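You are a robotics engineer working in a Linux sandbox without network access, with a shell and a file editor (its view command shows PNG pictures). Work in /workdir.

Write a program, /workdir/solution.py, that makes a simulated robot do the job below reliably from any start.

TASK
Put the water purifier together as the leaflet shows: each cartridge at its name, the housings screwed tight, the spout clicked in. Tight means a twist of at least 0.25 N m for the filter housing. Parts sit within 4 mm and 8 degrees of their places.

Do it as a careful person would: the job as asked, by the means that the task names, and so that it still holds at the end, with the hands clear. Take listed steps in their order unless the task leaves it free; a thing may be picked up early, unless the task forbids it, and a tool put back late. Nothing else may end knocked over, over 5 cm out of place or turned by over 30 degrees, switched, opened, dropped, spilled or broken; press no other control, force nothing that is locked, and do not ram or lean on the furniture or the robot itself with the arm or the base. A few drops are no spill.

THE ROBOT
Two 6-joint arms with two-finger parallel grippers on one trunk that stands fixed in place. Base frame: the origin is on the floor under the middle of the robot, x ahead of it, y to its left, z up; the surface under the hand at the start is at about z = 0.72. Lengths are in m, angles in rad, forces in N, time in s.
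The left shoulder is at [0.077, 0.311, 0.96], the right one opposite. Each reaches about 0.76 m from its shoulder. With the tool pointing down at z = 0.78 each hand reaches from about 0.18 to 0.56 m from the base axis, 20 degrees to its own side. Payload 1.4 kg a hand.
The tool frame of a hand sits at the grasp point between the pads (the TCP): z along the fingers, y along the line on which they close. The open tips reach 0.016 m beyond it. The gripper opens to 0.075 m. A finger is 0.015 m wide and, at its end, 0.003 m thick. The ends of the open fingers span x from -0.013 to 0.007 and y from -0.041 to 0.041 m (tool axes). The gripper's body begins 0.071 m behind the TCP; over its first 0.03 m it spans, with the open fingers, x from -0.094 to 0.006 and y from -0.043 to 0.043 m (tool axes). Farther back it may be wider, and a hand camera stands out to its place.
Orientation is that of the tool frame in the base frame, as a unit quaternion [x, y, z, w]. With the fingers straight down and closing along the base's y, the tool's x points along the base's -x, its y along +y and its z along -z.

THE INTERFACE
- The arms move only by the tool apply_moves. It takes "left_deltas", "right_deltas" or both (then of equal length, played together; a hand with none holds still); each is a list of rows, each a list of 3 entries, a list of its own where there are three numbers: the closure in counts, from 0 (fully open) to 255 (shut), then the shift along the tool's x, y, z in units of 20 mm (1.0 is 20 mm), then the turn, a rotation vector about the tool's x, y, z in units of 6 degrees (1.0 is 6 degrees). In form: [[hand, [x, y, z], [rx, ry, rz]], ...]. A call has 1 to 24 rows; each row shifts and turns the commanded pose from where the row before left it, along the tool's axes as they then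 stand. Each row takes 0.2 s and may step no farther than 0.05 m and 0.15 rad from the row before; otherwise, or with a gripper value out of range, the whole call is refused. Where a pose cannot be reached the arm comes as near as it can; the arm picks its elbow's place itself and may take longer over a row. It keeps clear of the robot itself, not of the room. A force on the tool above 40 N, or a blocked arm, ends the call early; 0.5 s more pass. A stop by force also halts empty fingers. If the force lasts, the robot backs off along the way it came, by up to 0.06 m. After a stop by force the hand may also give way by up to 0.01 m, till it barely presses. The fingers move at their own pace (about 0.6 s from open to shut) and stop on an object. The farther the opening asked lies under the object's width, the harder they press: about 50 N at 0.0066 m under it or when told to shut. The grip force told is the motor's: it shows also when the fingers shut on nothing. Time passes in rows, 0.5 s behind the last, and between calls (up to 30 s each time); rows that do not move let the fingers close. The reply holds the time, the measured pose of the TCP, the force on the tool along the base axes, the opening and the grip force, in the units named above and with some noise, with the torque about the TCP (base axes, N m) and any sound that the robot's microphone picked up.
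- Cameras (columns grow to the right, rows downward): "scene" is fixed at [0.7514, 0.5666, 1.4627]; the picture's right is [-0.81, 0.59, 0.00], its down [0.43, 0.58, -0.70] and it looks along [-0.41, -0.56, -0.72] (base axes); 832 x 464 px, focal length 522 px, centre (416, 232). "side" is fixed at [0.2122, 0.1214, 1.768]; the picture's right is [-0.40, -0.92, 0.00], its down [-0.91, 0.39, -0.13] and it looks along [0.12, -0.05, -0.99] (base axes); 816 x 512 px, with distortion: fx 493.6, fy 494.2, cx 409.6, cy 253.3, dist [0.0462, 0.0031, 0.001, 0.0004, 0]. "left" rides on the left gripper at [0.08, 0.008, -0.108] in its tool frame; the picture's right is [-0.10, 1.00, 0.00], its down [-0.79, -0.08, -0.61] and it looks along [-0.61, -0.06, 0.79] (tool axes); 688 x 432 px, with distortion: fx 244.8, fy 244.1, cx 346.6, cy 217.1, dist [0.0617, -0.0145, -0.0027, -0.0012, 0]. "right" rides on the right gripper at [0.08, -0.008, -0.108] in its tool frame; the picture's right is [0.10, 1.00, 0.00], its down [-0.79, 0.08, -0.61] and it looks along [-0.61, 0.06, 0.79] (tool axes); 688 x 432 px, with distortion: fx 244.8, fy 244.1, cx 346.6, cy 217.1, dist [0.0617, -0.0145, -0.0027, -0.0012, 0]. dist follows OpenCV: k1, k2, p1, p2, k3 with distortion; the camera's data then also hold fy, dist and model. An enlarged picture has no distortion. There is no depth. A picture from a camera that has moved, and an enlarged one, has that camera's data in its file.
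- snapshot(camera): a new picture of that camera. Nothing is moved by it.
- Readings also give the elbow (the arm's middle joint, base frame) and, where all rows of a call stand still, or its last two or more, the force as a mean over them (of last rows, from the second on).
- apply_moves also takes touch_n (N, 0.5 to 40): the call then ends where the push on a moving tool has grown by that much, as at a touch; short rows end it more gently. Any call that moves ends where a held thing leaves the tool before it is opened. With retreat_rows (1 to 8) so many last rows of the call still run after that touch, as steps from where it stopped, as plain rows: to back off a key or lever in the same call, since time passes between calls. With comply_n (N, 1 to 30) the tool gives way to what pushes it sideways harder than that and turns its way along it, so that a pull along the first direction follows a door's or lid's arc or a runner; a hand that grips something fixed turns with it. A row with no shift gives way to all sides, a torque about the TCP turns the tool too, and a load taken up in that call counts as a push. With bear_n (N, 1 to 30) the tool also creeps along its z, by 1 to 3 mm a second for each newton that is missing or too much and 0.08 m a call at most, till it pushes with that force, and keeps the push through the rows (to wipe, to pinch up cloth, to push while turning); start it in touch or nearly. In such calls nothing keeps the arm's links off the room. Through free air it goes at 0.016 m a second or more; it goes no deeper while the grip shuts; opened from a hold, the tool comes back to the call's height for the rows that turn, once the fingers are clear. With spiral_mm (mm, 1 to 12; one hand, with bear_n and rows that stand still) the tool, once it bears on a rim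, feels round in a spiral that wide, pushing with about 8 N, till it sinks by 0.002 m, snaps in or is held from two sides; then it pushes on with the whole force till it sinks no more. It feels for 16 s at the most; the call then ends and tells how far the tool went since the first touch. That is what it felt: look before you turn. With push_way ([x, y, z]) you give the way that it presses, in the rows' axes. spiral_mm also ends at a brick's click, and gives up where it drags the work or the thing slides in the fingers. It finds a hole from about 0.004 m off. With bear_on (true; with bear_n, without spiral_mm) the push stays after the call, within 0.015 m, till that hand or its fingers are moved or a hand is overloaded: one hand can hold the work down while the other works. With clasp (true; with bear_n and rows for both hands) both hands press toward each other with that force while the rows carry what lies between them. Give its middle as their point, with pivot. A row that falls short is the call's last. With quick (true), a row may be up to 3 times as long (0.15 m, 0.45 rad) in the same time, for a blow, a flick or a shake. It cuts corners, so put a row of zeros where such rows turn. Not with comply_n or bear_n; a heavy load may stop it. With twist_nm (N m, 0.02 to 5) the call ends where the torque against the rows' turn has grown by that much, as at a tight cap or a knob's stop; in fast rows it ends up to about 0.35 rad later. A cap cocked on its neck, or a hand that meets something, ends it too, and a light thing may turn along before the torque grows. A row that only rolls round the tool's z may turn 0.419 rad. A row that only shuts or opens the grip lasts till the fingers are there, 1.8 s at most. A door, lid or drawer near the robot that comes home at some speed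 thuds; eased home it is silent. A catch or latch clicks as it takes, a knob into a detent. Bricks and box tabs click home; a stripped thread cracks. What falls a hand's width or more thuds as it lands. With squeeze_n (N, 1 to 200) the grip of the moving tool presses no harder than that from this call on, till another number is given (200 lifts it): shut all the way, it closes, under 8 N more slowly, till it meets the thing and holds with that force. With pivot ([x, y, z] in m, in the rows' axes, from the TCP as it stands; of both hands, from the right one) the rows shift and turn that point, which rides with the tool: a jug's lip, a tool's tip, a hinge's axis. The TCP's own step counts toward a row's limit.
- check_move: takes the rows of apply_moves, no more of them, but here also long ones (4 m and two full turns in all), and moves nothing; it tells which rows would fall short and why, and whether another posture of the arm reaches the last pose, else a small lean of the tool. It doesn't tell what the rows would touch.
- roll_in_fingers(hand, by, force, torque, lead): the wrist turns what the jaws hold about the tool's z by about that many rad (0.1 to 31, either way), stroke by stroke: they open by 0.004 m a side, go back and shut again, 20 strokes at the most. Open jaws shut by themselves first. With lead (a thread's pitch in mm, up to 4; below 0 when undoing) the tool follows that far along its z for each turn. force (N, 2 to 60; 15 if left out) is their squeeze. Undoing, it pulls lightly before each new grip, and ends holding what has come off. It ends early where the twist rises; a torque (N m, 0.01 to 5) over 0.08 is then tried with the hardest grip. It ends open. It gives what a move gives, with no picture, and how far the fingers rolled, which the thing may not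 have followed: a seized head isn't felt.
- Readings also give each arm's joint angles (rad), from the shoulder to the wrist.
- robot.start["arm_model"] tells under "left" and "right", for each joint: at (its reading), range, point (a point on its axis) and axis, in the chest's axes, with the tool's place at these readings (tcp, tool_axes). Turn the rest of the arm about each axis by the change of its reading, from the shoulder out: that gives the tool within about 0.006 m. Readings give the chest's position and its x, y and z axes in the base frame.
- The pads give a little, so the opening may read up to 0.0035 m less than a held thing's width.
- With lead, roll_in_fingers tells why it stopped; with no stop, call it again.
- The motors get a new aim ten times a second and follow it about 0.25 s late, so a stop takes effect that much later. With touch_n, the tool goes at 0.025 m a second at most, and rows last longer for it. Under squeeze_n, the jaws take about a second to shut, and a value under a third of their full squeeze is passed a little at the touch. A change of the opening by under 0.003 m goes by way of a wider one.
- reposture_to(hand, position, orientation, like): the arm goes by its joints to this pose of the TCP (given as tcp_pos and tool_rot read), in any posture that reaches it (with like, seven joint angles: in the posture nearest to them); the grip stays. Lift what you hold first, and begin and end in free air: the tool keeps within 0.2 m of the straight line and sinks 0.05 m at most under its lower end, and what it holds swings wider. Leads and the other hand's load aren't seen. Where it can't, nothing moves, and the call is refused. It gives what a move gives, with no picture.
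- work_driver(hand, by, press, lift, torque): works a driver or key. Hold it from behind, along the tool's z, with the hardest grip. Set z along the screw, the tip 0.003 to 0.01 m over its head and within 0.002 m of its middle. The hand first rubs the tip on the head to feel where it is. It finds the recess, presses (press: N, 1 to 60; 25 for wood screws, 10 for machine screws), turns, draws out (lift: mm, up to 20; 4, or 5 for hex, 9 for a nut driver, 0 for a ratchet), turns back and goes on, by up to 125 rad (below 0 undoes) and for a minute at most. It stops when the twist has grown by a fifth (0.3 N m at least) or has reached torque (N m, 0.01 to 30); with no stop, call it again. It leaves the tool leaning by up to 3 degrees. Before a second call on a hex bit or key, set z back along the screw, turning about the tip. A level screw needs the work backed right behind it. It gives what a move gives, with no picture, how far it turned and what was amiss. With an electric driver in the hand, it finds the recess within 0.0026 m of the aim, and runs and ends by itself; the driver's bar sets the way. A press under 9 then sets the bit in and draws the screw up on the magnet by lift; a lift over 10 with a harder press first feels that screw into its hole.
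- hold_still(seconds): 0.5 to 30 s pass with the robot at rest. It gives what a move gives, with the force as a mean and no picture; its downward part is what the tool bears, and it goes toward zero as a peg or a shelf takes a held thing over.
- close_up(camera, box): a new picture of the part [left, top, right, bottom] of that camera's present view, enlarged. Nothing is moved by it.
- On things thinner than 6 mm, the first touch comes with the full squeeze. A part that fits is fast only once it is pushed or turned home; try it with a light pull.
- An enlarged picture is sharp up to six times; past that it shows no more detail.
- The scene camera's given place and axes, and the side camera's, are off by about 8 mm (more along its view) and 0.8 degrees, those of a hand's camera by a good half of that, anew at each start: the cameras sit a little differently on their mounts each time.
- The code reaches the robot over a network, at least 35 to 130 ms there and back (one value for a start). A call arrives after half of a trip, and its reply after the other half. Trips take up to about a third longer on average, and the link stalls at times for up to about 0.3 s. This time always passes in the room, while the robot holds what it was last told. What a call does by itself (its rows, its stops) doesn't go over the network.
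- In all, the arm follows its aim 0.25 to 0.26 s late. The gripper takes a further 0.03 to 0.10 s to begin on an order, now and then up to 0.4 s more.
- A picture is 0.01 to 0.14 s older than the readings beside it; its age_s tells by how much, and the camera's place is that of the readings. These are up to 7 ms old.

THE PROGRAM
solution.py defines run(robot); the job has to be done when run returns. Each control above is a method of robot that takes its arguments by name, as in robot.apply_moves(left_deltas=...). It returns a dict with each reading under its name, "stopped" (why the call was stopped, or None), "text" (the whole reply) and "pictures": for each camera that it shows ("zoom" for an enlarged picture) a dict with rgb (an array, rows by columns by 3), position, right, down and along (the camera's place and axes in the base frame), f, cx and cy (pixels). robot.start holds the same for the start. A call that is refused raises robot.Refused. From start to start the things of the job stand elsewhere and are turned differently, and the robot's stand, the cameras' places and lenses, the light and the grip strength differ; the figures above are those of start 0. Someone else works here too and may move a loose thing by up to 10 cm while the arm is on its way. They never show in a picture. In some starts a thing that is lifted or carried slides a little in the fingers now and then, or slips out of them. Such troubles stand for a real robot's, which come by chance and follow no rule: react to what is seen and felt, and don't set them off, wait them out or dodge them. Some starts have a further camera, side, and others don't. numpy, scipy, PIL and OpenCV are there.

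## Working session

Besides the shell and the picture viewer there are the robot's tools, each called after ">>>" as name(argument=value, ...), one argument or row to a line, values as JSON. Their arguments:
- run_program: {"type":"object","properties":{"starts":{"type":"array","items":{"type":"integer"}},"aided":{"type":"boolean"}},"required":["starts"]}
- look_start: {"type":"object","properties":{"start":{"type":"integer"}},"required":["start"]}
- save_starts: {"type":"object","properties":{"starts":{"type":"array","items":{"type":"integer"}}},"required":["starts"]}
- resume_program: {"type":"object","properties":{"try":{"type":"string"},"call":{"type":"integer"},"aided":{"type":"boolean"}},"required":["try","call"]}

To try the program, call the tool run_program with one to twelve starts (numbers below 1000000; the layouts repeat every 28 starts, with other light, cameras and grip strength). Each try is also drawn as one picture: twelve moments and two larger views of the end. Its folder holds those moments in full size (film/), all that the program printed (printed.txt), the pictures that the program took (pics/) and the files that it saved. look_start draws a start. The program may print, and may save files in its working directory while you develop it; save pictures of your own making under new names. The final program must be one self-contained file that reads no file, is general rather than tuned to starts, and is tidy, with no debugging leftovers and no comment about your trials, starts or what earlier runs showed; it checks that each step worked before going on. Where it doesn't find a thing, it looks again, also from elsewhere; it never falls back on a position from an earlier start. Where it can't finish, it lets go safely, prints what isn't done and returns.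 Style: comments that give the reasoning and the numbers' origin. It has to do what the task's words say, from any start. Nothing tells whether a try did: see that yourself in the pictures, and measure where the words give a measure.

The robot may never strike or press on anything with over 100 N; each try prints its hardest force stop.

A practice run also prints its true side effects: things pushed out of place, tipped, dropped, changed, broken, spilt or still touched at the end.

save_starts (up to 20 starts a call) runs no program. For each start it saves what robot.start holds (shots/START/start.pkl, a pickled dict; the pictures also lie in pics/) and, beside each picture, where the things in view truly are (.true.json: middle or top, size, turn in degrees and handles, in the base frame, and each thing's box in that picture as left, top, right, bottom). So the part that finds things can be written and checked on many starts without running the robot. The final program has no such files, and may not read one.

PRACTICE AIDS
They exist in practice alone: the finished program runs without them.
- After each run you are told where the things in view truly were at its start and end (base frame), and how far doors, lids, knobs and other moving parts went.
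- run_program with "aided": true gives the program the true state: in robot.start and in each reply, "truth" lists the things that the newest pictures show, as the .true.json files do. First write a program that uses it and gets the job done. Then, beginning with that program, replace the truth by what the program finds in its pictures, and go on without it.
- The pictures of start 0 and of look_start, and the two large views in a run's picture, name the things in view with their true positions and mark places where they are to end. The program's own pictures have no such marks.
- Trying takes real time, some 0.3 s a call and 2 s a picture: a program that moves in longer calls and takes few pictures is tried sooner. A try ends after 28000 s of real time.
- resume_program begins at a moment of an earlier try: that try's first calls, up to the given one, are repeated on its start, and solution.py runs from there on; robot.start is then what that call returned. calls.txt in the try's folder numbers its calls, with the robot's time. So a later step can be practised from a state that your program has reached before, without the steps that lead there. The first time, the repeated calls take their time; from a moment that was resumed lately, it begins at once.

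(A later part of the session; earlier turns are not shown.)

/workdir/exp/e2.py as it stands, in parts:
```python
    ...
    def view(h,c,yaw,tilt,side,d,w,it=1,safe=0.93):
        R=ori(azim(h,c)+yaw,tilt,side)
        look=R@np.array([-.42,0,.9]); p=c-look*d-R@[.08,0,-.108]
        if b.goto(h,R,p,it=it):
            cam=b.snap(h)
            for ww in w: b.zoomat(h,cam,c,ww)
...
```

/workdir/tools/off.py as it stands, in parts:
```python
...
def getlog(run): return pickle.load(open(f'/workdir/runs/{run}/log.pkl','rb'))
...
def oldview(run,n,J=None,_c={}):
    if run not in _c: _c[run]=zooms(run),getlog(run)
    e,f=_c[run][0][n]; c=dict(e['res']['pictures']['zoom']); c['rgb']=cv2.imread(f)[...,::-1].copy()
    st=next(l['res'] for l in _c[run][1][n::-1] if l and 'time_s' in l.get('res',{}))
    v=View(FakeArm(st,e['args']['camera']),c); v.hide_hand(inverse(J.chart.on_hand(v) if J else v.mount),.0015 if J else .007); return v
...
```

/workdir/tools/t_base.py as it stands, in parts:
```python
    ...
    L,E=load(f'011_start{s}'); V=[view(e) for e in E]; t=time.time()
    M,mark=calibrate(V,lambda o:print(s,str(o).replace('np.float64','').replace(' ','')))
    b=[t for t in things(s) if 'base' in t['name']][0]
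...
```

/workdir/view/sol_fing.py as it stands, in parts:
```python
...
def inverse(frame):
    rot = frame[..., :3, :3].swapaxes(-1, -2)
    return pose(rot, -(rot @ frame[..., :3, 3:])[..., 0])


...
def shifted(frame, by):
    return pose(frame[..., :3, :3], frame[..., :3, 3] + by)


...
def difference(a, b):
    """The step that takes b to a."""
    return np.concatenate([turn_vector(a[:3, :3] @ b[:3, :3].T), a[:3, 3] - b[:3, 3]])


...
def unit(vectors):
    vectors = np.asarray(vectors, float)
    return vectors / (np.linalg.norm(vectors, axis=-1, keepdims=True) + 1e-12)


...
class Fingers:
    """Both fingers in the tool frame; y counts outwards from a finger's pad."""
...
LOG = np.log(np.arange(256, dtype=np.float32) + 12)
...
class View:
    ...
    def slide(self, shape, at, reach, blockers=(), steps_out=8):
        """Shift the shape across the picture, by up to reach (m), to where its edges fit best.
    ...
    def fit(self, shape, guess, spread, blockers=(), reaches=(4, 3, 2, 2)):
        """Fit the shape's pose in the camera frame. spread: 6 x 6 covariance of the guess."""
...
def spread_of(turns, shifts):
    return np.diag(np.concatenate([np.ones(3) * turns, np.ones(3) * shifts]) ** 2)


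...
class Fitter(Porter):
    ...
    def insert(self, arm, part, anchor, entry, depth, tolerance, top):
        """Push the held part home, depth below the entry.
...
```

```bash
cd /workdir; cat src/00_head.py src/40_map.py src/80_eyes.py src/82_hands.py; cat tools/off.py
```

```text
"""Put the water purifier together: seal rings, cartridges, end plugs, housings, spout."""
import collections
import contextlib
import copy
import functools
import heapq
import itertools
import math

import cv2
import numpy as np

X, Y, Z = np.eye(3)
TABLE = 0.72


class Trouble(Exception):
    """A step did not work out; the text says which."""


# ---------------------------------------------------------------- geometry
# A pose is a 4 x 4 matrix; most helpers also take stacks of them. Lengths are in m, angles in rad.

def turn(vector):
    return cv2.Rodrigues(np.asarray(vector, float))[0]


def turn_vector(rot):
    sine = np.array([rot[2, 1] - rot[1, 2], rot[0, 2] - rot[2, 0], rot[1, 0] - rot[0, 1]]) / 2
    size, cosine = length(sine), (rot[0, 0] + rot[1, 1] + rot[2, 2] - 1) / 2
    if size < 1e-6:
        return sine if cosine > 0 else cv2.Rodrigues(np.array(rot[:3, :3]))[0].ravel()
    return sine * math.atan2(size, cosine) / size


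def about(axis, angle):
    first, second = (axis + 1) % 3, (axis + 2) % 3
    rot = np.zeros(np.shape(angle) + (3, 3))
    rot[..., axis, axis] = 1
    rot[..., first, first] = rot[..., second, second] = np.cos(angle)
    rot[..., second, first] = np.sin(angle)
    rot[..., first, second] = -rot[..., second, first]
    return rot


about_x, about_y, about_z = (functools.partial(about, axis) for axis in range(3))


def pose(rot=np.eye(3), at=(0, 0, 0)):
    out = np.zeros(np.broadcast_shapes(rot.shape[:-2], np.shape(at)[:-1]) + (4, 4))
    out[..., :3, :3], out[..., :3, 3], out[..., 3, 3] = rot, at, 1
    return out


def upright(x, y, z, yaw=0.0):
    return pose(about_z(yaw), [x, y, z])


def inverse(frame):
    rot = frame[..., :3, :3].swapaxes(-1, -2)
    return pose(rot, -(rot @ frame[..., :3, 3:])[..., 0])


def carry(frame, points):
    points, shift = np.asarray(points, float), frame[..., :3, 3]
    if frame.ndim > 2 and points.ndim > 1:
        shift = shift[..., None, :]
    return points @ frame[..., :3, :3].swapaxes(-1, -2) + shift


def shifted(frame, by):
    return pose(frame[..., :3, :3], frame[..., :3, 3] + by)


def about_axis(point, frame, angles):
    """The frame turned about the upright line through a point."""
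    return pose(at=point) @ pose(about_z(angles)) @ shifted(frame, -point)


def nudged(frame, step):
    """The frame turned about its own origin by step[:3] and shifted by step[3:]."""
    return pose(turn(step[:3]) @ frame[:3, :3], frame[:3, 3] + step[3:])


def difference(a, b):
    """The step that takes b to a."""
    return np.concatenate([turn_vector(a[:3, :3] @ b[:3, :3].T), a[:3, 3] - b[:3, 3]])


def length(vector):
    return math.sqrt(vector @ vector)


def unit(vectors):
    vectors = np.asarray(vectors, float)
    return vectors / (np.linalg.norm(vectors, axis=-1, keepdims=True) + 1e-12)


def cross(a, b):
    """Cross product along the last axis; much faster than numpy's on small arrays."""
    return a[..., [1, 2, 0]] * b[..., [2, 0, 1]] - a[..., [2, 0, 1]] * b[..., [1, 2, 0]]


def heading(vector):
    return math.atan2(vector[1], vector[0])


def wrapped(angle):
    return (angle + math.pi) % (2 * math.pi) - math.pi


def swing(start, end):
    """The smallest rotation that takes one unit vector to another."""
    axis = cross(start, end)
    return turn(unit(axis) * math.atan2(length(axis), start @ end))


def hand_axes(yaw, tilt=0.0):
    """Fingers down, then tilted towards the heading yaw; the camera is on the side behind them."""
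    return about_z(yaw) @ about_y(np.negative(tilt)) @ np.diag([-1.0, 1.0, -1.0])


# ---------------------------------------------------------------- self-calibration
# The hands truly lie some degrees from where the motors say. That is explained to about 0.7 mm by
# these unknowns of each arm, which are fitted together with the poses of all that is seen.

OFFSETS, SAG, MOUNT, CAMERA = slice(0, 6), slice(6, 12), slice(12, 18), slice(18, 24)
ERROR_SPREAD = np.array([0.04] * 6                              # zero points of the joints
                        + [1e-6, 0.003, 0.003, 0.01, 0.01, 1e-6]  # sag of the gears, rad per N m
                        + [0.01] * 3 + [0.007] * 3               # pose of the shoulder
                        + [0.006] * 3 + [0.005] * 3)             # pose of the camera on the hand
# What is left differs from picture to picture: play in the joints (rad).
PLAY = np.array([0.0015, 0.0015, 0.0015, 0.002, 0.002, 0.002])


def lever_effect(lever):
    """How a step about one point (turn, shift) shows as a step about a point that far from it."""
    effect = np.eye(6)
    effect[3:, :3] = cross(lever, np.eye(3))
    return effect


def both(rot):
    return np.kron(np.eye(2), rot)


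class Landmark:
    """A thing for as long as it stays put. spread: of its first guess, turn and shift in the room."""

    def __init__(self, guess, spread):
        self.pose, self.guess, self.root = guess, guess, np.linalg.cholesky(np.linalg.inv(spread)).T
        self.spread = spread


class Map:
    """Errors of the arms and poses of the things, by least squares over all sightings."""

    def __init__(self):
        self.errors = {side: np.zeros(24) for side in SIDE.values()}
        self.spread = {side: np.diag(ERROR_SPREAD ** 2) for side in SIDE.values()}
        self.play = {side: np.zeros(6) for side in SIDE.values()}
        self.views, self.fingers, self.cameras = [], {}, {}

    def mount(self, side):
        step = self.errors[side][MOUNT]
        return nudged(pose(at=shoulder(side)), step) @ pose(at=-shoulder(side))

    def true_joints(self, side, q, play):
        errors = self.errors[side]
        return q + errors[OFFSETS] + errors[SAG] * gravity_torque(side, q) + play

    def tool(self, side, q, play=None):
        """True pose of the tool at these readings; the newest picture tells the joints' play."""
        play = self.play[side] if play is None else play
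        return self.mount(side) @ forward(side, self.true_joints(side, q, play))[0]

    def joints(self, side, tool):
        """The readings at which the tool truly has this pose."""
        true = backward(side, inverse(self.mount(side)) @ tool)
        rough = true - self.errors[side][OFFSETS]
        return rough + true - self.true_joints(side, rough, self.play[side])

    def on_hand(self, view):
        """Pose of the view's camera in the tool frame."""
        return nudged(view.mount, self.errors[view.arm.side][CAMERA])

    def camera(self, view):
        if view not in self.cameras:
            self.cameras[view] = self.tool(view.arm.side, view.q, view.play) @ self.on_hand(view)
        return self.cameras[view]

    def camera_effect(self, view, play):
        """The camera's pose, and its step (about its own place) for each error and for play."""
        side = view.arm.side
        mount, on_hand = self.mount(side), self.on_hand(view)
        true = self.true_joints(side, view.q, play)
        tool = forward(side, true)[0]
        camera = mount @ tool @ on_hand
        joints = both(mount[:3, :3]) @ jacobian(side, true, (tool @ on_hand)[:3, 3])
        effect = np.hstack([joints, joints * gravity_torque(side, view.q),
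                            lever_effect(camera[:3, 3] - carry(mount, shoulder(side))), both((mount @ tool)[:3, :3])])
        return camera, effect, joints * PLAY

    def expect(self, view, at, spread):
        """Pose and covariance in the view's camera frame of what has this pose in the room."""
        camera, effect, play = self.camera_effect(view, view.play)
        own = play @ play.T
        if not view.sightings:
            own = own + effect @ self.spread[view.arm.side] @ effect.T
        lever, into = lever_effect(at[:3, 3] - camera[:3, 3]), both(camera[:3, :3].T)
        return inverse(camera) @ at, into @ (lever @ own @ lever.T + spread) @ into.T

    def add(self, view, landmark, sighting):
        if view not in self.views:
            self.views.append(view)
        view.sightings.append((landmark, sighting))

    def equations(self, view, columns, width):
        """Misfits of a view's sightings, their slopes, and the slopes for the view's own play."""
        camera, effect, play = self.camera_effect(view, view.play)
        back, into, first = inverse(camera), both(camera[:3, :3].T), columns[view.arm.side]
        blocks = []
        for landmark, sighting in view.sightings:
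            misfit = sighting.misfit(back @ landmark.pose)
            direct = sighting.root @ into
            moved = -direct @ lever_effect(landmark.pose[:3, 3] - camera[:3, 3])
            slopes = np.zeros((6, width))
            slopes[:, first:first + 24] = moved @ effect
            slopes[:, columns[landmark]:columns[landmark] + 6] = direct
            blocks.append(np.column_stack([misfit - moved @ play @ (view.play / PLAY), moved @ play, slopes]))
        block = np.vstack(blocks)
        return block[:, 0], block[:, 1:7], block[:, 7:]

    def solve(self, rounds=1):
        landmarks = list(dict.fromkeys(mark for view in self.views for mark, _ in view.sightings))
        columns = {1: 0, -1: 24, **{mark: 48 + 6 * k for k, mark in enumerate(landmarks)}}
        width = 48 + 6 * len(landmarks)
        for _ in range(rounds):
            known, pull = np.zeros((width, width)), np.zeros(width)
            priors = [(columns[side], np.diag(1 / ERROR_SPREAD), errors / ERROR_SPREAD)
                      for side, errors in self.errors.items()]
            priors += [(columns[mark], mark.root, mark.root @ difference(mark.pose, mark.guess)) for mark in landmarks]
            for side, (view, sighting) in self.fingers.items():
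                on_hand = self.on_hand(view)
                slopes = -sighting.root @ both(on_hand[:3, :3].T) @ lever_effect(-on_hand[:3, 3])
                priors.append((columns[side] + CAMERA.start, slopes, sighting.misfit(inverse(on_hand))))
            for first, slopes, misfit in priors:
                span = slice(first, first + slopes.shape[1])
                known[span, span] += slopes.T @ slopes
                pull[span] += slopes.T @ misfit
            blocks = []
            for view in self.views:
                misfit, play, slopes = self.equations(view, columns, width)
                used = np.flatnonzero(slopes.any(0))
                blocks.append((misfit, play, slopes[:, used], used, np.ones(len(misfit))))
            # Reweighting keeps a false fit, or a thing that was moved meanwhile, from bending the rest.
            for _ in range(3):
                total, push, gains = known.copy(), pull.copy(), []
                for misfit, play, slopes, used, weights in blocks:
                    gain = np.linalg.solve(play.T * weights @ play + np.eye(6), play.T * weights)
                    firm = np.diag(weights) - (weights[:, None] * play) @ gain
                    total[np.ix_(used, used)] += slopes.T @ firm @ slopes
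                    push[used] += slopes.T @ firm @ misfit
                    gains.append(gain)
                step = -np.linalg.solve(total, push)
                for view, gain, (misfit, play, slopes, used, weights) in zip(self.views, gains, blocks):
                    left = misfit + slopes @ step[used]
                    slack = -gain @ left
                    view.play = slack * PLAY
                    view.misfits = np.linalg.norm((left + play @ slack).reshape(-1, 6), axis=1)
                    weights[:] = np.repeat(1 / (1 + (view.misfits / 5) ** 2), 6)
            for side in self.errors:
                self.errors[side] += step[columns[side]:columns[side] + 24]
            for mark in landmarks:
                mark.pose = nudged(mark.pose, step[columns[mark]:columns[mark] + 6])
        # Only errors relative to what was seen matter, so hold the best known landmark fixed.
        most = max(landmarks, key=lambda mark: total[columns[mark] + 3, columns[mark] + 3])
        total[np.arange(6) + columns[most], np.arange(6) + columns[most]] *= 100
        spread = np.linalg.inv(total)
        for side in self.errors:
            self.spread[side] = spread[columns[side]:columns[side] + 24, columns[side]:columns[side] + 24]
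        for mark in landmarks:
            mark.spread = spread[columns[mark]:columns[mark] + 6, columns[mark]:columns[mark] + 6]
        for view in self.views:
            self.play[view.arm.side] = view.play
        self.cameras.clear()


# ---------------------------------------------------------------- seeing

class Eyes:
    """Keeps track of where the base and the parts are."""

    def __init__(self, link):
        self.link, self.chart = link, Map()
        self.arms = [Arm(link, name) for name in SIDE]
        self.lenses = {arm: View(arm, link.readings["pictures"][arm.name]) for arm in self.arms}
        self.base = Part("base", BASE)
        self.rings = [Part("seal ring", RING, RING_GRIP, "red", floors=TABLE + np.array([0.002, 0.016, BASE.top]))
                      for _ in range(3)]
        self.cartridges = [Part(name + " cartridge", CARTRIDGES[name], CARTRIDGE_GRIP, colour, (0, 90))
                           for name, colour in (("sediment", "white"), ("carbon", "black"), ("mineral", "green"))]
        self.plugs = [Part("end plug", PLUG, PLUG_GRIP, "yellow", (0, 53, 117)) for _ in range(3)]
        self.housings = [Part("housing", HOUSING, HOUSING_GRIP, "blue", (0, 90.7)) for _ in range(3)]
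        self.spout = Part("spout", STORED_SPOUT, SPOUT_GRIP, "chrome")
        self.parts = self.rings + self.cartridges + self.plugs + self.housings + [self.spout]
        self.fixtures, self.vacated, self.bare, self.tours = [], [], None, 0
        self.tried, self.shunned = [], []

    def tool(self, arm):
        return self.chart.tool(arm.side, arm.q)

    def where(self, part):
        if part.holder:
            return self.tool(part.holder) @ part.in_hand
        if part.mark:
            return part.mark.pose
        return None if part.seat is None else self.base.mark.pose @ part.seat

    def known(self, *but):
        """The things whose place is known, with their poses."""
        placed = [(part, self.where(part)) for part in [self.base] + self.parts if part not in but]
        return [(part, at) for part, at in placed if at is not None]

    def picture(self, arm, points=None):
        """An enlarged picture that takes in these points of the room, or all but the lens's rim."""
        lens = self.lenses[arm]
        size, middle = lens.size * 0.884, lens.size * [0.5, 0.442]
        if points is not None:
            pixels = lens.pixels(carry(inverse(self.tool(arm) @ self.chart.on_hand(lens)), points))
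            low, high = np.clip(pixels.min(0) - 12, 0, lens.size), np.clip(pixels.max(0) + 12, 0, lens.size)
            size = lens.size * np.clip(((high - low) / lens.size).max(), 0.22, 0.884)
            middle = np.clip((low + high) / 2, size / 2, lens.size - size / 2)
        box = [int(edge) for edge in (*(middle - size / 2), *(middle + size / 2))]
        view = View(arm, self.link.call("close_up", camera=arm.name, box=box)["pictures"]["zoom"])
< truncated lines 336-363 >
...ugh or best is None or best.support > 0.5:
                yield view.vote(shape, best.pose if best and best.support > 0.65 else slid, 0.006, screens)

        best = None
        for start in starts():
            fit = view.fit(shape, start, spread, screens)
            if fit and fit.count >= (20 if shape is BASE else 10) and (best is None or merit(fit) > merit(best)):
                best = fit
                if merit(fit) > shape.plain:
                    break
        return best if best and best.support > shape.plain - 0.2 else None

    def sight_arch(self, view, part, rough):
        """A fit clings to the reflections along the chrome arch, so all headings within 14 degrees are tried."""
        screens = self.screens(view, part, rough.pose)
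        fits = [view.fit(part.shape, at, spread_of(0.02, 0.002), screens)
                for at in rough.pose @ pose(about_z(np.radians(np.arange(-14, 15, 2))))]
        best = max(filter(None, fits + [rough]), key=lambda fit: fit.support + view.slide(part.shape, fit.pose, 0.0003, screens)[1])
        note("arch", math.degrees(heading((inverse(rough.pose) @ best.pose)[:3, 0])), rough.support, best.support)
        return best

    def sight_mark(self, view, part, mark):
        at, spread = self.chart.expect(view, mark.pose, mark.spread + spread_of(0.03, 0.003))
        sighting = self.sight(view, part, at, spread, min(0.02, 2 * math.sqrt(spread[3, 3] + spread[4, 4])))
        if sighting and part is self.spout:
            sighting = self.sight_arch(view, part, sighting)
        note("observe", part.name, sighting and (round(sighting.support, 2), sighting.count), view=view,
             shape=part.shape, at=sighting.pose if sighting else at, screens=self.screens(view, part, at))
        return sighting

    def observe(self, view, part):
        """Add what the view shows of a thing that lies about; if it has moved, start it afresh."""
        mark = part.mark
        sighting = self.sight_mark(view, part, mark)
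        if sighting is None:
            return False
        at, spread = self.chart.expect(view, mark.pose, mark.spread)
        surprise = sighting.weighed(at, spread)[0]
        note("  surprise", round(surprise, 1), "shift", (sighting.pose[:3, 3] - at[:3, 3]) * 1e3)
        if surprise > 6:
            part.mark = resting(part.shape, mark.pose, 0.01)
        self.chart.add(view, part.mark, sighting)
        return True

    def observe_held(self, view, part, widely):
        """One picture hardly tells a part's tilt from its distance, so the fit is weighed against the
        pose in which the pads took it, unless it has clearly slid or pivoted between them."""
        on_hand, pad = self.chart.on_hand(view), part.grip.pad
        into = both(on_hand[:3, :3].T) @ lever_effect(part.grasp[:3, 3] - pad)
        firm = into @ spread_of([0.012, 0.03, 0.02], [0.0018, 0.0015, 0.0018]) @ into.T
        loose = into @ spread_of([0.012, 0.15, 0.02], [0.005, 0.0015, 0.005]) @ into.T
        grasp, best = inverse(on_hand) @ part.grasp, None

        # Chrome has false edges all over, so the spout needs more proof of having moved.
        doubt, pivot = (0.22, 0.5) if part is self.spout else (0.08 if widely else 0.15, 1)

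        def merit(fit):
            return fit.support - min(doubt, 0.006 * fit.weighed(grasp, firm)[0] ** 2)

        moves = [(0, angle) for angle in (0.12, -0.12, 0.25, -0.25)]
        if widely:
            slides = 0.012 - np.arange(0, 0.03 + 0.45 * min(part.shape.height, 0.13), 0.012)
            moves += [(slide, angle) for angle in (0, 0.3, -0.3) for slide in slides if abs(slide) > 0.006]
        slipped = [pose(about_y(pivot * angle), pad) @ shifted(part.grasp, -pad) @ pose(at=Z * slide) for slide, angle in moves]
        for guess in [part.in_hand] + slipped:
            fit = self.sight(view, part, inverse(on_hand) @ guess, 2 * firm, merit=merit)
            if fit and (best is None or merit(fit) > merit(best)):
                best, near = fit, inverse(on_hand) @ guess
            if best and merit(best) > part.shape.plain - (0.08 if widely else 0.15):
                break
        before = part.in_hand
        if best:
            surprise, at = best.weighed(grasp, firm)
            if surprise > (4 if widely else 5.5):
                at = best.weighed(near, loose)[1]
                part.grasp = on_hand @ at
            part.in_hand = on_hand @ at
        note("held", part.name, best and (round(best.support, 2), best.count, round(surprise, 1),
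             difference(part.in_hand, before) * 1e3), view=view,
             shape=part.shape, at=inverse(on_hand) @ part.in_hand, screens=self.screens(view, part, inverse(on_hand) @ part.in_hand))
        return best is not None

    def look(self, arm, points, things, widely=False):
        """Take a picture of the points and bring these things up to date. Returns those seen."""
        view = self.picture(arm, points)
        seen = [part for part in things if part.holder and self.observe_held(view, part, widely)]
        seen += [part for part in things if part.mark and self.observe(view, part)]
        if view.sightings:
            self.chart.solve()
        view.forget()
        return seen


def resting(shape, at, doubt, floor_doubt=0.004):
    """A landmark for a thing that rests near this pose, the doubts (m) being how far off it may be."""
    if shape is BASE:
        return Landmark(upright(at[0, 3], at[1, 3], TABLE, heading(at[:3, 0])),
                        spread_of([0.0005, 0.0005, 0.2], [doubt, doubt, 0.0002]))
    if stands(at):
        return Landmark(at if shape is STORED_SPOUT else pose(swing(at[:3, 2], Z) @ at[:3, :3], at[:3, 3]),
                        spread_of([0.015, 0.015, 0.2], [doubt, doubt, floor_doubt]))
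    return Landmark(at, spread_of(0.1, [doubt, doubt, floor_doubt]))


def stands(at):
    return bool(at[2, 2] > 0.996)


def widened(points, margin):
    return np.vstack([points + way * margin for way in np.vstack([np.eye(3), -np.eye(3)])])


def corners(shape, at, margin=0.0):
    """Points that span a shape."""
    balls = moved_balls(at, shape.balls())
    return widened(balls[:, :3], balls[:, 3:] + margin)
# ---------------------------------------------------------------- moving

def lookout(side, bearing, out, yaw):
    """A tool pose above everything on the table: bearing (degrees outwards) and distance from the
    shoulder, and the hand's yaw. Far out the arm keeps this height only with the hand tilted."""
    swung = about_z(math.radians(bearing) * side)
    rot = swung @ about_y(-np.interp(out, [0.2, 0.3, 0.42], [0.05, 0.1, 0.26])) @ hand_axes(math.radians(yaw) * side)
    return pose(rot, shoulder(side) + swung @ [out, 0, 0.05])


PARKED = (25, 0.27, 0)
# Heights above which a hand clears the parts on the table, and a carried part the boards.
OVER_PARTS, OVER_BOARDS = TABLE + 0.16, TABLE + 0.065


class Hands(Eyes):
    """Takes the hands to things without touching others."""

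    def obstacles(self, arm, *but, parked=False):
        """All that is in an arm's way; the other arm is where it is now, or where it parks."""
        blocks = self.fixtures + [one for part, at in self.known(*but) if part.holder is not arm
                                  for one in part.shape.blocks(at)]
        for other in self.arms:
            if other is not arm:
                q = self.chart.joints(other.side, lookout(other.side, *PARKED)) if parked else other.q
                centres, radii = arm_balls(other.side, q, WHOLE_HAND, self.chart)
                blocks += [block(pose(at=at), 0, 0, -radius, radius, radius) for at, radius in zip(centres, radii)]
        return blocks

    def held_by(self, arm):
        return next((part for part in self.parts if part.holder is arm), None)

    def over_bare_table(self, points):
        """Whether no board lies within 0.02 m of the places under these points."""
        if self.bare is None:
            return False
        cells = np.clip((points[..., :2] - Grid.corner) / 0.004, 0, np.array(self.bare.shape) - 1).astype(int)
        return self.bare[cells[..., 0], cells[..., 1]] > 0.02

    def clearance(self, arm, q, on_tool, blocks):
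        """Least gap for each of a stack of joint readings; for the gripper's body the boards count as a floor."""
        centres, radii = arm_balls(arm.side, q, on_tool, self.chart)
        body = slice(2 * len(FINGER_BALLS), 2 * len(FINGER_BALLS) + len(BODY_BALLS))
        heights = centres[..., 2] - radii - TABLE
        heights[..., body] -= np.where(self.over_bare_table(centres[..., body, :]), 0.008, 0.024)
        least = np.minimum(gaps(centres, radii, blocks), heights).min(-1)
        # The robot keeps clear of itself by its motors' readings, not by where the hand truly is.
        return np.minimum(least, gaps(*arm_balls(arm.side, q, on_tool), TRUNK).min(-1))

    def travel(self, arm, goal, opening=None):
        """Go to a tool pose through free air: up, across, and down."""
        held = self.held_by(arm)
        on_tool = hand_balls(max(arm.opening, opening or 0))
        if held:
            on_tool = np.vstack([on_tool, held.carried_balls()])
        clearance = functools.partial(self.clearance, arm, on_tool=on_tool, blocks=self.obstacles(arm))

        def upwards(tool):
            balls = moved_balls(tool, on_tool)
            need = (OVER_BOARDS if held else OVER_PARTS) - (balls[:, 2] - balls[:, 3]).min()
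            count = 1 + max(0, round(need / 0.03)) * (length((self.tool(arm) - goal)[:3, 3]) > 0.06)
            q = self.chart.joints(arm.side, shifted(tool, np.outer(np.arange(count) * 0.03, Z)))
            gap = clearance(q)
            free = (leeway(q) > 0.05) & (gap > min(gap[0], 0.015) - 0.003)
            return list(q[:1 + np.append(free[1:], False).argmin()])

        up, down = upwards(self.tool(arm)), upwards(goal)
        if leeway(down[0]) < 0:
            raise Trouble("a place is out of reach")
        way = up[1:] + find_way(clearance, up[-1], down[-1])
        note("travel", arm.name, len(up), len(way), len(down), goal[:3, 3])
        if opening and opening < arm.opening - 0.004:
            # The fingers narrow only now that they are clear of what they were at.
            arm.follow(way, rest=0)
            arm.set_opening(opening)
            way = way[-1:]
        elif opening:
            arm.ask_opening(opening)
        arm.follow(way + down[-2::-1])

    def park(self, arm):
        goal = lookout(arm.side, *PARKED)
        if length((self.tool(arm) - goal)[:3, 3]) > 0.06:
            self.travel(arm, goal)

    def make_room(self, arm):
        for other in self.arms:
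            if other is not arm:
                self.park(other)

    def glide(self, arm, goals, pace=0.012, **options):
        """Go to a tool pose, or through a stack of them, along straight lines."""
        tools = [self.tool(arm)]
        for goal in np.reshape(goals, (-1, 4, 4)):
            start, step = tools[-1], difference(goal, tools[-1])
            count = 1 + int(max(length(step[3:]) / 0.02, length(step[:3]) / 0.12))
            tools += [nudged(start, step * (k + 1) / count) for k in range(count)]
        path = self.chart.joints(arm.side, np.array(tools[1:]))
        if leeway(path).min() < min(-0.1, leeway(arm.q)) or (path < LOW).any() or (path > HIGH).any():
            raise Trouble("a place is out of reach")
        arm.follow(list(path), pace, **options)

    def settle(self, arm, goal, point, way, tolerance, tries=12):
        """Bring a point of the tool exactly to where the goal pose has it."""
        step = difference(goal, self.tool(arm))
        if length(carry(goal, point) - carry(self.tool(arm), point)) > 0.008 or length(step[:3]) > 0.05:
            self.glide(arm, goal, 0.006)
        before = carry(self.tool(arm), point) - carry(goal, point)
        calls = len(self.link.robot.log)
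        arm.settle(self.chart.joints(arm.side, goal), point, way, tolerance, tries)
        note("settle", before * 1e3, "->", (carry(self.tool(arm), point) - carry(goal, point)) * 1e3,
             np.degrees(difference(self.tool(arm), goal)[:3]), len(self.link.robot.log) - calls)

    def over(self, part, place, height=0.0):
        """The tool pose that has the held part on the axis of this pose, and this high above it."""
        now = self.where(part)
        return pose(swing(now[:3, 2], place[:3, 2]) @ now[:3, :3], place[:3, 3] + Z * height) @ inverse(part.in_hand)
import sys,glob,pickle,os,numpy as np,cv2,types,importlib.util
sys.path.insert(0,'/workdir/tools')
from mos import mosaic
from truth import things
_src=''.join(open(f).read() for f in sorted(glob.glob('/workdir/src/*.py')))+open('/workdir/tools/harness.py').read()
_f='/workdir/view/sol_%s.py'%os.path.basename(sys.argv[0]).replace('.py','').replace('-','x'); open(_f,'w').write(_src); exec(compile(_src,_f,'exec'),globals())
def getlog(run): return pickle.load(open(f'/workdir/runs/{run}/log.pkl','rb'))
def state_at(run,n):
    return next(l['res'] for l in getlog(run)[n::-1] if l and 'time_s' in l.get('res',{}))
def offline(run,name):
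    r=types.SimpleNamespace(start=None,log=[]); J=restore(f'/workdir/runs/{run}/ck_{name}.pkl',r)
    n=int([l for l in open(f'/workdir/runs/{run}/notes.txt') if 'CHECKPOINT '+name+' ' in l][0].split()[0]); J.link.readings=state_at(run,n); return J
def zooms(run):
    "call number -> picture dict"
    L=getlog(run); E=[l for l in L if l and l['name']=='close_up' and 'res' in l]
    fs=sorted(glob.glob(f'/workdir/runs/{run}/pics/*_zoom.png'),key=lambda f:int(f.split('/')[-1].split('_')[0]))[-len(E):]
    return {e['n']:(e,f) for e,f in zip(E,fs)}
class FakeArm:
    def __init__(s,st,h): s.side=SIDE[h]; s.name=h; s.link=s; s.readings=st
    reading=Arm.reading; q=Arm.q; opening=Arm.opening
def oldview(run,n,J=None,_c={}):
    if run not in _c: _c[run]=zooms(run),getlog(run)
    e,f=_c[run][0][n]; c=dict(e['res']['pictures']['zoom']); c['rgb']=cv2.imread(f)[...,::-1].copy()
    st=next(l['res'] for l in _c[run][1][n::-1] if l and 'time_s' in l.get('res',{}))
    v=View(FakeArm(st,e['args']['camera']),c); v.hide_hand(inverse(J.chart.on_hand(v) if J else v.mount),.0015 if J else .007); return v
def draw(v,items,sc=1):
    im=cv2.resize(v.rgb[...,::-1].copy(),None,fx=sc,fy=sc,interpolation=cv2.INTER_CUBIC).copy()
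    for shape,at,*bl in items:
        own,px,ac,st=v.outline(shape,at,bl[0] if bl else ())
        if len(px)==0: continue
        off,ok=v.find_edges(px,ac,st,2); ok&=abs(off)<1.2
        for p,k in zip((px+.5)*sc-.5,ok): cv2.circle(im,tuple((p*8).round().astype(int).tolist()),8,(0,255,0) if k else (255,0,255),-1,cv2.LINE_AA,3)
    return im
def crop(v,items,at,r,size=400):
    u=v.pixels(at); k=r*v.f/at[2]; sc=int(np.clip(round(size/2/k),1,6)); im=draw(v,items,sc)
    return cv2.resize(cv2.getRectSubPix(im,(int(2*k*sc),)*2,tuple(map(float,(u+.5)*sc))),(size,size),interpolation=cv2.INTER_AREA)
```

```bash
cd /workdir; grep -n "class Fingers" -A48 src/20_shapes.py
```

```text
332:class Fingers:
333-    """Both fingers in the tool frame; y counts outwards from a finger's pad."""
334-
335-    outer = np.array([[0.006, 0.002, 0.0145], [0.006, 0.007, -0.0123], [0.0061, 0.0224, -0.0488]])
336-    inner = np.array([[-0.0023, -0.0002, 0.0156], [-0.0122, -0.0004, 0.0069], [-0.0428, 0.0013, -0.0287]])
337-    end = np.array([[0.005, 0.0003, 0.0154], [0.005, 0.0013, 0.0154]])
338-    root = np.array([[0.006, 0.0245, -0.062], [0.006, 0.0245, -0.072], [-0.03, 0.024, -0.08], [-0.08, 0.002, -0.062]])
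339-    middle = np.zeros(3)
340-
341-    def __init__(self, opening):
342-        self.opening = opening
343-
344-    def distance(self, eye):
345-        return length(eye)
346-
347-    def placed(self, points, way):
348-        return (points + Y * self.opening / 2) * [1, way, 1]
349-
350-    def edges(self, eye, spacing):
351-        parts = []
352-        for way in (-1, 1):
353-            for points, normal in ((self.outer, Y * way), (self.inner, -X - Y * way), (self.end, Z)):
354-                points = self.placed(points, way)
355-                for start, end in zip(points, points[1:]):
356-                    dense = spacing if normal is not Z else 0.0003
357-                    parts.append((line(start, end, unit(normal), dense), LIGHTER, ALL))
358-        return joined(parts)
359-
360-    def outlines(self):
361-        """Polygons that cover the hand as its camera sees it."""
362-        polygon = np.vstack([self.end, self.outer, self.root, self.inner[::-1]])
363-        body = np.array([[0.006, -0.05, -0.058], [0.006, 0.05, -0.058], [0.006, 0.05, -0.13], [0.006, -0.05, -0.13]])
364-        return [self.placed(polygon, -1), self.placed(polygon, 1), body]
365-
366-
367-BASE, LEAFLET = Base(), Leaflet()
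368-RING = Hoop(0.02415, [(0.0277, 0, 0.005)], [0.00075], unit([-1, 1, 0]))
369-PLUG = Lathe([(0.005, 0, 0.011), (0.014, 0.011, 0.0142), (0.00735, 0.0142, 0.0274)], [0.0007, 0.0003, 0.0013],
370-             unit([-1, -1, 2]), details=[(0.00605, 0.0274)])
371-HOUSING = Lathe([(0.0267, 0, 0.016), (0.0256, 0.016, 0.1158), (0.0253, 0.1158, 0.1281), (0.0221, 0.1281, 0.132)],
372-                [0.0002, 0, 0, 0], unit([1, 0, -1]),
373-                [(0.0267, 0.016), (0.0253, 0.1158), (0.0253, 0.1281), (0.0221, 0.132)])
374-# Its clear wall shows faintly.
375-HOUSING.plain = 0.78
376-SPOUT, STORED_SPOUT, SPOUT_FOOT = Spout(), StoredSpout(), Spout(high=0.11)
377-
378-
379-def cartridge(outline, cap=0.01794, body=0.0174, deep=0.0059, bore=0.0064):
380-    """Its end caps are glossy and mirror the room, so no colour step is expected at their rims."""
```

```bash
cd /workdir; export OMP_NUM_THREADS=1; sed -n 42,75p src/80_eyes.py; cat > tools/fing2.py <<'E'
import sys,time; sys.path.insert(0,'/workdir/tools')
from off import *
def meanview(run,h):
    L=getlog(run); ns=[l['n'] for l in L[:24] if l['name']=='close_up' and l['args']['camera']==h][:6]
    own=[oldview(run,n) for n in ns]
    mean=copy.copy(own[0]); mean.rgb=np.uint8(np.exp(sum(LOG[view.rgb] for view in own) / len(own)) - 11.5); return mean,own
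if __name__=='__main__':
  for run in sorted(glob.glob('runs/03[345]_*')):
    run=run.split('/')[-1]
    for h in ('left','right'):
      try: m,own=meanview(run,h)
      except Exception as e: continue
      shape=Fingers(own[0].opening)
      old=m.fit(shape,m.slide(shape,inverse(m.mount),0.012,(),14)[0],spread_of(0.005,0.008))
      t=time.time()
      res=[]
      for d in (0,-0.005,0.005,-0.01,0.01,-0.015,0.015):
          g=inverse(m.mount); g=shifted(g,unit(g[:3,3])*d)
          at,sc=m.slide(shape,g,0.012,(),20)
          f=m.fit(shape,at,spread_of(0.005,0.008),reaches=(8,6,4,3,2,2))
          res.append((round(sc,2),round(f.support,2),f))
      b=max(res,key=lambda r:r[1])[2]
      print(run,h,round(old.support,2),[r[:2] for r in res],(difference(inverse(b.pose),m.mount)*1e3).round(1),round(time.time()-t,1))
E
python3 tools/fing2.py | sed 's/np.float64//g'
```

```text
            pixels = lens.pixels(carry(inverse(self.tool(arm) @ self.chart.on_hand(lens)), points))
            low, high = np.clip(pixels.min(0) - 12, 0, lens.size), np.clip(pixels.max(0) + 12, 0, lens.size)
            size = lens.size * np.clip(((high - low) / lens.size).max(), 0.22, 0.884)
            middle = np.clip((low + high) / 2, size / 2, lens.size - size / 2)
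        box = [int(edge) for edge in (*(middle - size / 2), *(middle + size / 2))]
        view = View(arm, self.link.call("close_up", camera=arm.name, box=box)["pictures"]["zoom"])
        view.hide_hand(inverse(self.chart.on_hand(view)), 0.0015 if self.chart.fingers else 0.007)
        return view

    def screens(self, view, part, at):
        """What may hide a part that has this pose in the view's camera frame."""
        back, middle = inverse(self.chart.camera(view)), carry(at, part.shape.middle)
        found = []
        for where, solids, bore in (screen for other, there in self.known(part) for screen in other.shape.screens(back @ there)):
            (radius, bottom, _), top = solids[0], solids[-1][2]
            centre = carry(where, Z * (bottom + top) / 2)
            wide = math.hypot(radius, (top - bottom) / 2) / length(centre) + (part.shape.reach + 0.02) / length(middle)
            if length(unit(centre) - unit(middle)) < 1.2 * wide:
                found.append((where, solids, bore))
        return found

    def sight(self, view, part, at, spread, slip=0.008, merit=lambda fit: fit.support):
        """Fit a part near the pose where it is expected in the camera frame, or return None."""
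        shape, screens = part.shape, self.screens(view, part, at)
        pixel = shape.distance(inverse(at)[:3, 3]) / view.f

        def starts():
            yield view.vote(shape, at, 0.003, screens)
            slid = view.slide(shape, at, slip, screens)[0]
            # From coarse to fine, beginning at 4 mm, for when the part is also turned.
            rough = view.fit(shape, slid, spread, screens, np.geomspace(np.clip(0.004 / pixel, 4, 24), 4, 4))
            if rough:
                yield view.vote(shape, rough.pose, 0.002, screens)
            if not rough or best is None or best.support > 0.5:
033_start38 left 1.0 [(1.0, (1.0)), (1.0, (1.0)), (0.75, (1.0)), (0.79, (1.0)), (0.5, (0.58)), (0.59, (1.0)), (0.53, (0.58))] [ 2.7 -6.5  2.1 -0.1  3.2  2.5] 0.2
033_start38 right 1.0 [(1.0, (1.0)), (1.0, (1.0)), (0.59, (1.0)), (0.9, (1.0)), (0.45, (0.57)), (0.64, (1.0)), (0.45, (0.58))] [ 2.5 -5.5 -0.9  0.5  1.9  5.7] 0.2
033_start60 left 1.0 [(0.83, (1.0)), (1.0, (1.0)), (0.61, (1.0)), (0.83, (1.0)), (0.51, (0.59)), (0.64, (1.0)), (0.55, (0.67))] [ 7.4 -1.4 -0.9 -3.8 -1.8  3.1] 0.2
033_start60 right 1.0 [(0.99, (1.0)), (0.78, (1.0)), (1.0, (1.0)), (0.61, (1.0)), (0.7, (1.0)), (0.59, (0.62)), (0.53, (1.0))] [-9.6 -4.5  1.3  3.8  1.1 -1.1] 0.2
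033_start62 left 1.0 [(1.0, (1.0)), (0.98, (1.0)), (0.7, (1.0)), (0.73, (1.0)), (0.5, (0.48)), (0.61, (1.0)), (0.46, (0.57))] [ -0.8 -11.4   2.2  -2.8   2.5   0.9] 0.2
033_start62 right 1.0 [(0.99, (1.0)), (0.73, (1.0)), (1.0, (1.0)), (0.59, (1.0)), (0.69, (1.0)), (0.54, (0.57)), (0.5, (1.0))] [ 3.3 -4.1 -5.4  3.8  2.3 -1.8] 0.2
033_start64 left 0.54 [(0.66, (0.57)), (0.59, (0.55)), (0.79, (1.0)), (0.54, (0.56)), (1.0, (1.0)), (0.55, (0.52)), (1.0, (1.0))] [-2.4 -6.6 -0.3  9.6 -1.  -8.5] 0.2
033_start64 right 0.62 [(0.51, (0.6)), (0.69, (1.0)), (0.56, (0.61)), (1.0, (1.0)), (0.52, (0.6)), (0.98, (1.0)), (0.5, (0.6))] [-6.6 -2.2  2.4 -5.9  2.2  9.4] 0.2
033_start65 left 0.68 [(0.75, (1.0)), (0.65, (0.72)), (0.97, (1.0)), (0.59, (0.69)), (1.0, (1.0)), (0.59, (0.63)), (0.76, (1.0))] [ 2.6 -9.1  0.6  2.5 -0.6 -9.1] 0.2
033_start65 right 1.0 [(0.86, (1.0)), (0.67, (0.69)), (1.0, (1.0)), (0.58, (0.45)), (1.0, (1.0)), (0.57, (0.5)), (0.8, (1.0))] [ 1.4  0.1 -0.8  6.6  0.2 -4.3] 0.2
033_start66 left 1.0 [(0.71, (1.0)), (1.0, (1.0)), (0.52, (1.0)), (1.0, (1.0)), (0.54, (0.61)), (0.72, (1.0)), (0.49, (0.6))] [ 1.6 -3.5  1.6 -1.8 -0.9  7.4] 0.2
033_start66 right 0.78 [(0.66, (1.0)), (0.62, (1.0)), (0.93, (1.0)), (0.55, (0.61)), (1.0, (1.0)), (0.55, (0.59)), (0.95, (1.0))] [ 0.9 -4.8 -1.9  5.7 -2.9 -7.8] 0.1
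034_start60 left 1.0 [(0.83, (1.0)), (1.0, (1.0)), (0.61, (1.0)), (0.83, (1.0)), (0.51, (0.58)), (0.64, (1.0)), (0.54, (0.66))] [ 7.5 -1.4 -0.9 -3.8 -1.8  3.1] 0.1
034_start60 right 1.0 [(0.99, (1.0)), (0.78, (1.0)), (1.0, (1.0)), (0.6, (1.0)), (0.71, (1.0)), (0.57, (0.62)), (0.53, (1.0))] [-9.6 -4.4  1.3  3.8  1.1 -1.1] 0.1
034_start62 left 1.0 [(1.0, (1.0)), (0.98, (1.0)), (0.7, (1.0)), (0.72, (1.0)), (0.51, (0.49)), (0.62, (0.67)), (0.46, (0.61))] [ -0.8 -11.3   2.2  -2.9   2.5   0.9] 0.2
034_start62 right 1.0 [(0.99, (1.0)), (0.73, (1.0)), (1.0, (1.0)), (0.58, (1.0)), (0.7, (1.0)), (0.56, (0.53)), (0.51, (1.0))] [ 3.3 -4.  -5.5  3.9  2.3 -1.8] 0.2
034_start64 left 0.56 [(0.67, (0.54)), (0.58, (0.57)), (0.78, (1.0)), (0.53, (0.64)), (1.0, (1.0)), (0.56, (0.52)), (1.0, (1.0))] [-2.3 -6.4 -0.3  9.6 -1.1 -8.5] 0.2
034_start64 right 0.51 [(0.51, (0.67)), (0.69, (1.0)), (0.57, (0.61)), (1.0, (1.0)), (0.53, (0.65)), (0.98, (1.0)), (0.48, (0.56))] [-6.6 -2.2  2.5 -5.9  2.2  9.4] 0.2
034_start66 left 1.0 [(0.72, (1.0)), (1.0, (1.0)), (0.5, (1.0)), (1.0, (1.0)), (0.55, (0.63)), (0.72, (1.0)), (0.49, (0.63))] [ 1.6 -3.4  1.6 -1.8 -0.9  7.4] 0.1
034_start66 right 0.78 [(0.66, (1.0)), (0.62, (1.0)), (0.93, (1.0)), (0.54, (0.59)), (1.0, (1.0)), (0.55, (0.6)), (0.95, (1.0))] [ 0.9 -4.9 -1.9  5.7 -2.9 -7.8] 0.1
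035_start14 left 1.0 [(1.0, (1.0)), (1.0, (1.0)), (0.6, (1.0)), (0.77, (1.0)), (0.49, (0.63)), (0.63, (0.67)), (0.47, (0.64))] [ 0.1 -1.4  4.8 -0.8  1.8  3. ] 0.1
035_start14 right 1.0 [(0.91, (1.0)), (1.0, (1.0)), (0.62, (1.0)), (0.92, (1.0)), (0.53, (0.57)), (0.65, (0.61)), (0.51, (0.59))] [ 0.  -2.9 -2.6 -1.6  0.3  4.8] 0.2
035_start15 left 0.51 [(0.57, (1.0)), (0.68, (1.0)), (0.5, (0.62)), (1.0, (1.0)), (0.51, (0.62)), (0.98, (1.0)), (0.5, (0.49))] [-2.5 -5.   1.9 -8.1 -4.7  8.9] 0.1
035_start15 right 1.0 [(1.0, (1.0)), (0.94, (1.0)), (0.79, (1.0)), (0.73, (1.0)), (0.59, (1.0)), (0.58, (0.57)), (0.5, (0.58))] [-11.3   1.2   5.1  -2.1   1.7  -1.1] 0.2
035_start16 left 1.0 [(0.93, (1.0)), (0.67, (1.0)), (1.0, (1.0)), (0.59, (1.0)), (0.94, (1.0)), (0.51, (0.51)), (0.63, (1.0))] [-2.1 -2.7  2.9  4.9  3.1 -3.1] 0.2
035_start16 right 1.0 [(1.0, (1.0)), (1.0, (1.0)), (0.73, (1.0)), (0.78, (1.0)), (0.47, (1.0)), (0.62, (0.64)), (0.5, (0.63))] [ 0.5 -2.  -3.5 -4.2  1.7  0.7] 0.1
035_start17 left 1.0 [(0.99, (1.0)), (0.7, (1.0)), (1.0, (1.0)), (0.58, (1.0)), (0.66, (1.0)), (0.56, (0.68)), (0.56, (0.65))] [-4.5  2.7  2.9 -0.9  2.  -3.7] 0.1
035_start17 right 1.0 [(0.99, (1.0)), (0.72, (1.0)), (1.0, (1.0)), (0.58, (0.62)), (0.75, (1.0)), (0.6, (0.6)), (0.53, (1.0))] [ 4.2 -1.3 -1.6 -1.7 -3.8 -5.4] 0.2
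035_start18 left 0.69 [(0.45, (0.73)), (0.65, (1.0)), (0.5, (0.59)), (1.0, (1.0)), (0.49, (0.58)), (0.95, (1.0)), (0.5, (0.6))] [ 1.5 -6.2 -2.3 -3.3  0.4 11.9] 0.1
035_start18 right 1.0 [(1.0, (1.0)), (1.0, (1.0)), (0.75, (1.0)), (0.86, (1.0)), (0.55, (1.0)), (0.66, (0.67)), (0.53, (0.56))] [-0.1 -0.6 -0.6 -0.9  2.1  2.2] 0.1
035_start19 left 1.0 [(0.77, (1.0)), (0.62, (1.0)), (1.0, (1.0)), (0.57, (1.0)), (1.0, (1.0)), (0.53, (0.65)), (0.6, (1.0))] [ 2.4 -3.6 -3.1  1.  -0.1 -7.7] 0.1
035_start19 right 1.0 [(1.0, (1.0)), (0.85, (1.0)), (0.99, (1.0)), (0.67, (0.64)), (0.62, (1.0)), (0.62, (0.7)), (0.51, (0.56))] [ 4.  -6.2 -0.5  4.1  2.   1.8] 0.2
035_start20 left 0.66 [(0.71, (1.0)), (0.99, (1.0)), (0.5, (0.6)), (1.0, (1.0)), (0.51, (0.59)), (0.84, (1.0)), (0.55, (0.65))] [ 2.3 -3.5 -3.2 -5.1 -3.4  6.1] 0.2
035_start20 right 1.0 [(0.99, (1.0)), (0.97, (1.0)), (0.63, (1.0)), (0.68, (1.0)), (0.43, (0.71)), (0.6, (1.0)), (0.51, (0.62))] [ 7.6 -6.7 -7.  -2.2 -0.3  2.7] 0.2
035_start21 left 1.0 [(1.0, (1.0)), (0.99, (1.0)), (0.7, (1.0)), (0.74, (1.0)), (0.5, (1.0)), (0.59, (1.0)), (0.51, (0.63))] [ 1.3 -1.5  1.  -1.5  0.1  0.7] 0.2
035_start21 right 1.0 [(0.87, (1.0)), (0.66, (1.0)), (1.0, (1.0)), (0.54, (1.0)), (0.97, (1.0)), (0.5, (0.58)), (0.63, (1.0))] [ 5.4 -4.  -3.   6.8 -2.7 -1.5] 0.2
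035_start22 left 1.0 [(1.0, (1.0)), (1.0, (1.0)), (0.65, (1.0)), (0.71, (1.0)), (0.51, (1.0)), (0.64, (0.66)), (0.54, (0.62))] [-1.9 -2.1 -0.7  2.   2.6  4.1] 0.2
035_start22 right 1.0 [(0.99, (1.0)), (1.0, (1.0)), (0.64, (1.0)), (0.76, (1.0)), (0.53, (0.62)), (0.61, (1.0)), (0.51, (0.62))] [ 9.5 -0.9 -4.7 -2.   0.8  2. ] 0.2
035_start23 left 1.0 [(0.99, (1.0)), (1.0, (1.0)), (0.62, (1.0)), (0.79, (1.0)), (0.52, (0.57)), (0.6, (1.0)), (0.55, (0.62))] [ 0.5  0.7  1.5 -3.5 -2.   1.3] 0.2
035_start23 right 0.46 [(0.55, (0.61)), (0.71, (1.0)), (0.55, (0.62)), (1.0, (1.0)), (0.46, (0.6)), (1.0, (1.0)), (0.48, (0.59))] [-7.9 -8.4  1.5 -4.9 -0.3 11.9] 0.2
035_start24 left 1.0 [(1.0, (1.0)), (0.98, (1.0)), (0.61, (1.0)), (0.78, (1.0)), (0.56, (0.57)), (0.61, (1.0)), (0.52, (0.6))] [ 6.3 -1.7 -2.2 -0.  -1.1  2.7] 0.1
035_start24 right 1.0 [(1.0, (1.0)), (0.95, (1.0)), (0.79, (1.0)), (0.76, (1.0)), (0.65, (1.0)), (0.61, (1.0)), (0.51, (1.0))] [-8.6  5.   5.1 -3.9 -1.  -2.2] 0.2
035_start25 left 1.0 [(0.98, (1.0)), (0.77, (1.0)), (1.0, (1.0)), (0.58, (1.0)), (0.7, (1.0)), (0.59, (0.64)), (0.5, (1.0))] [ 6.  -7.  -1.2  2.7 -4.  -1.7] 0.1
035_start25 right 1.0 [(0.99, (1.0)), (0.76, (1.0)), (1.0, (1.0)), (0.6, (1.0)), (0.78, (1.0)), (0.55, (0.58)), (0.57, (1.0))] [-3.1 -4.4  1.1  0.4 -4.8 -3.4] 0.2
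```

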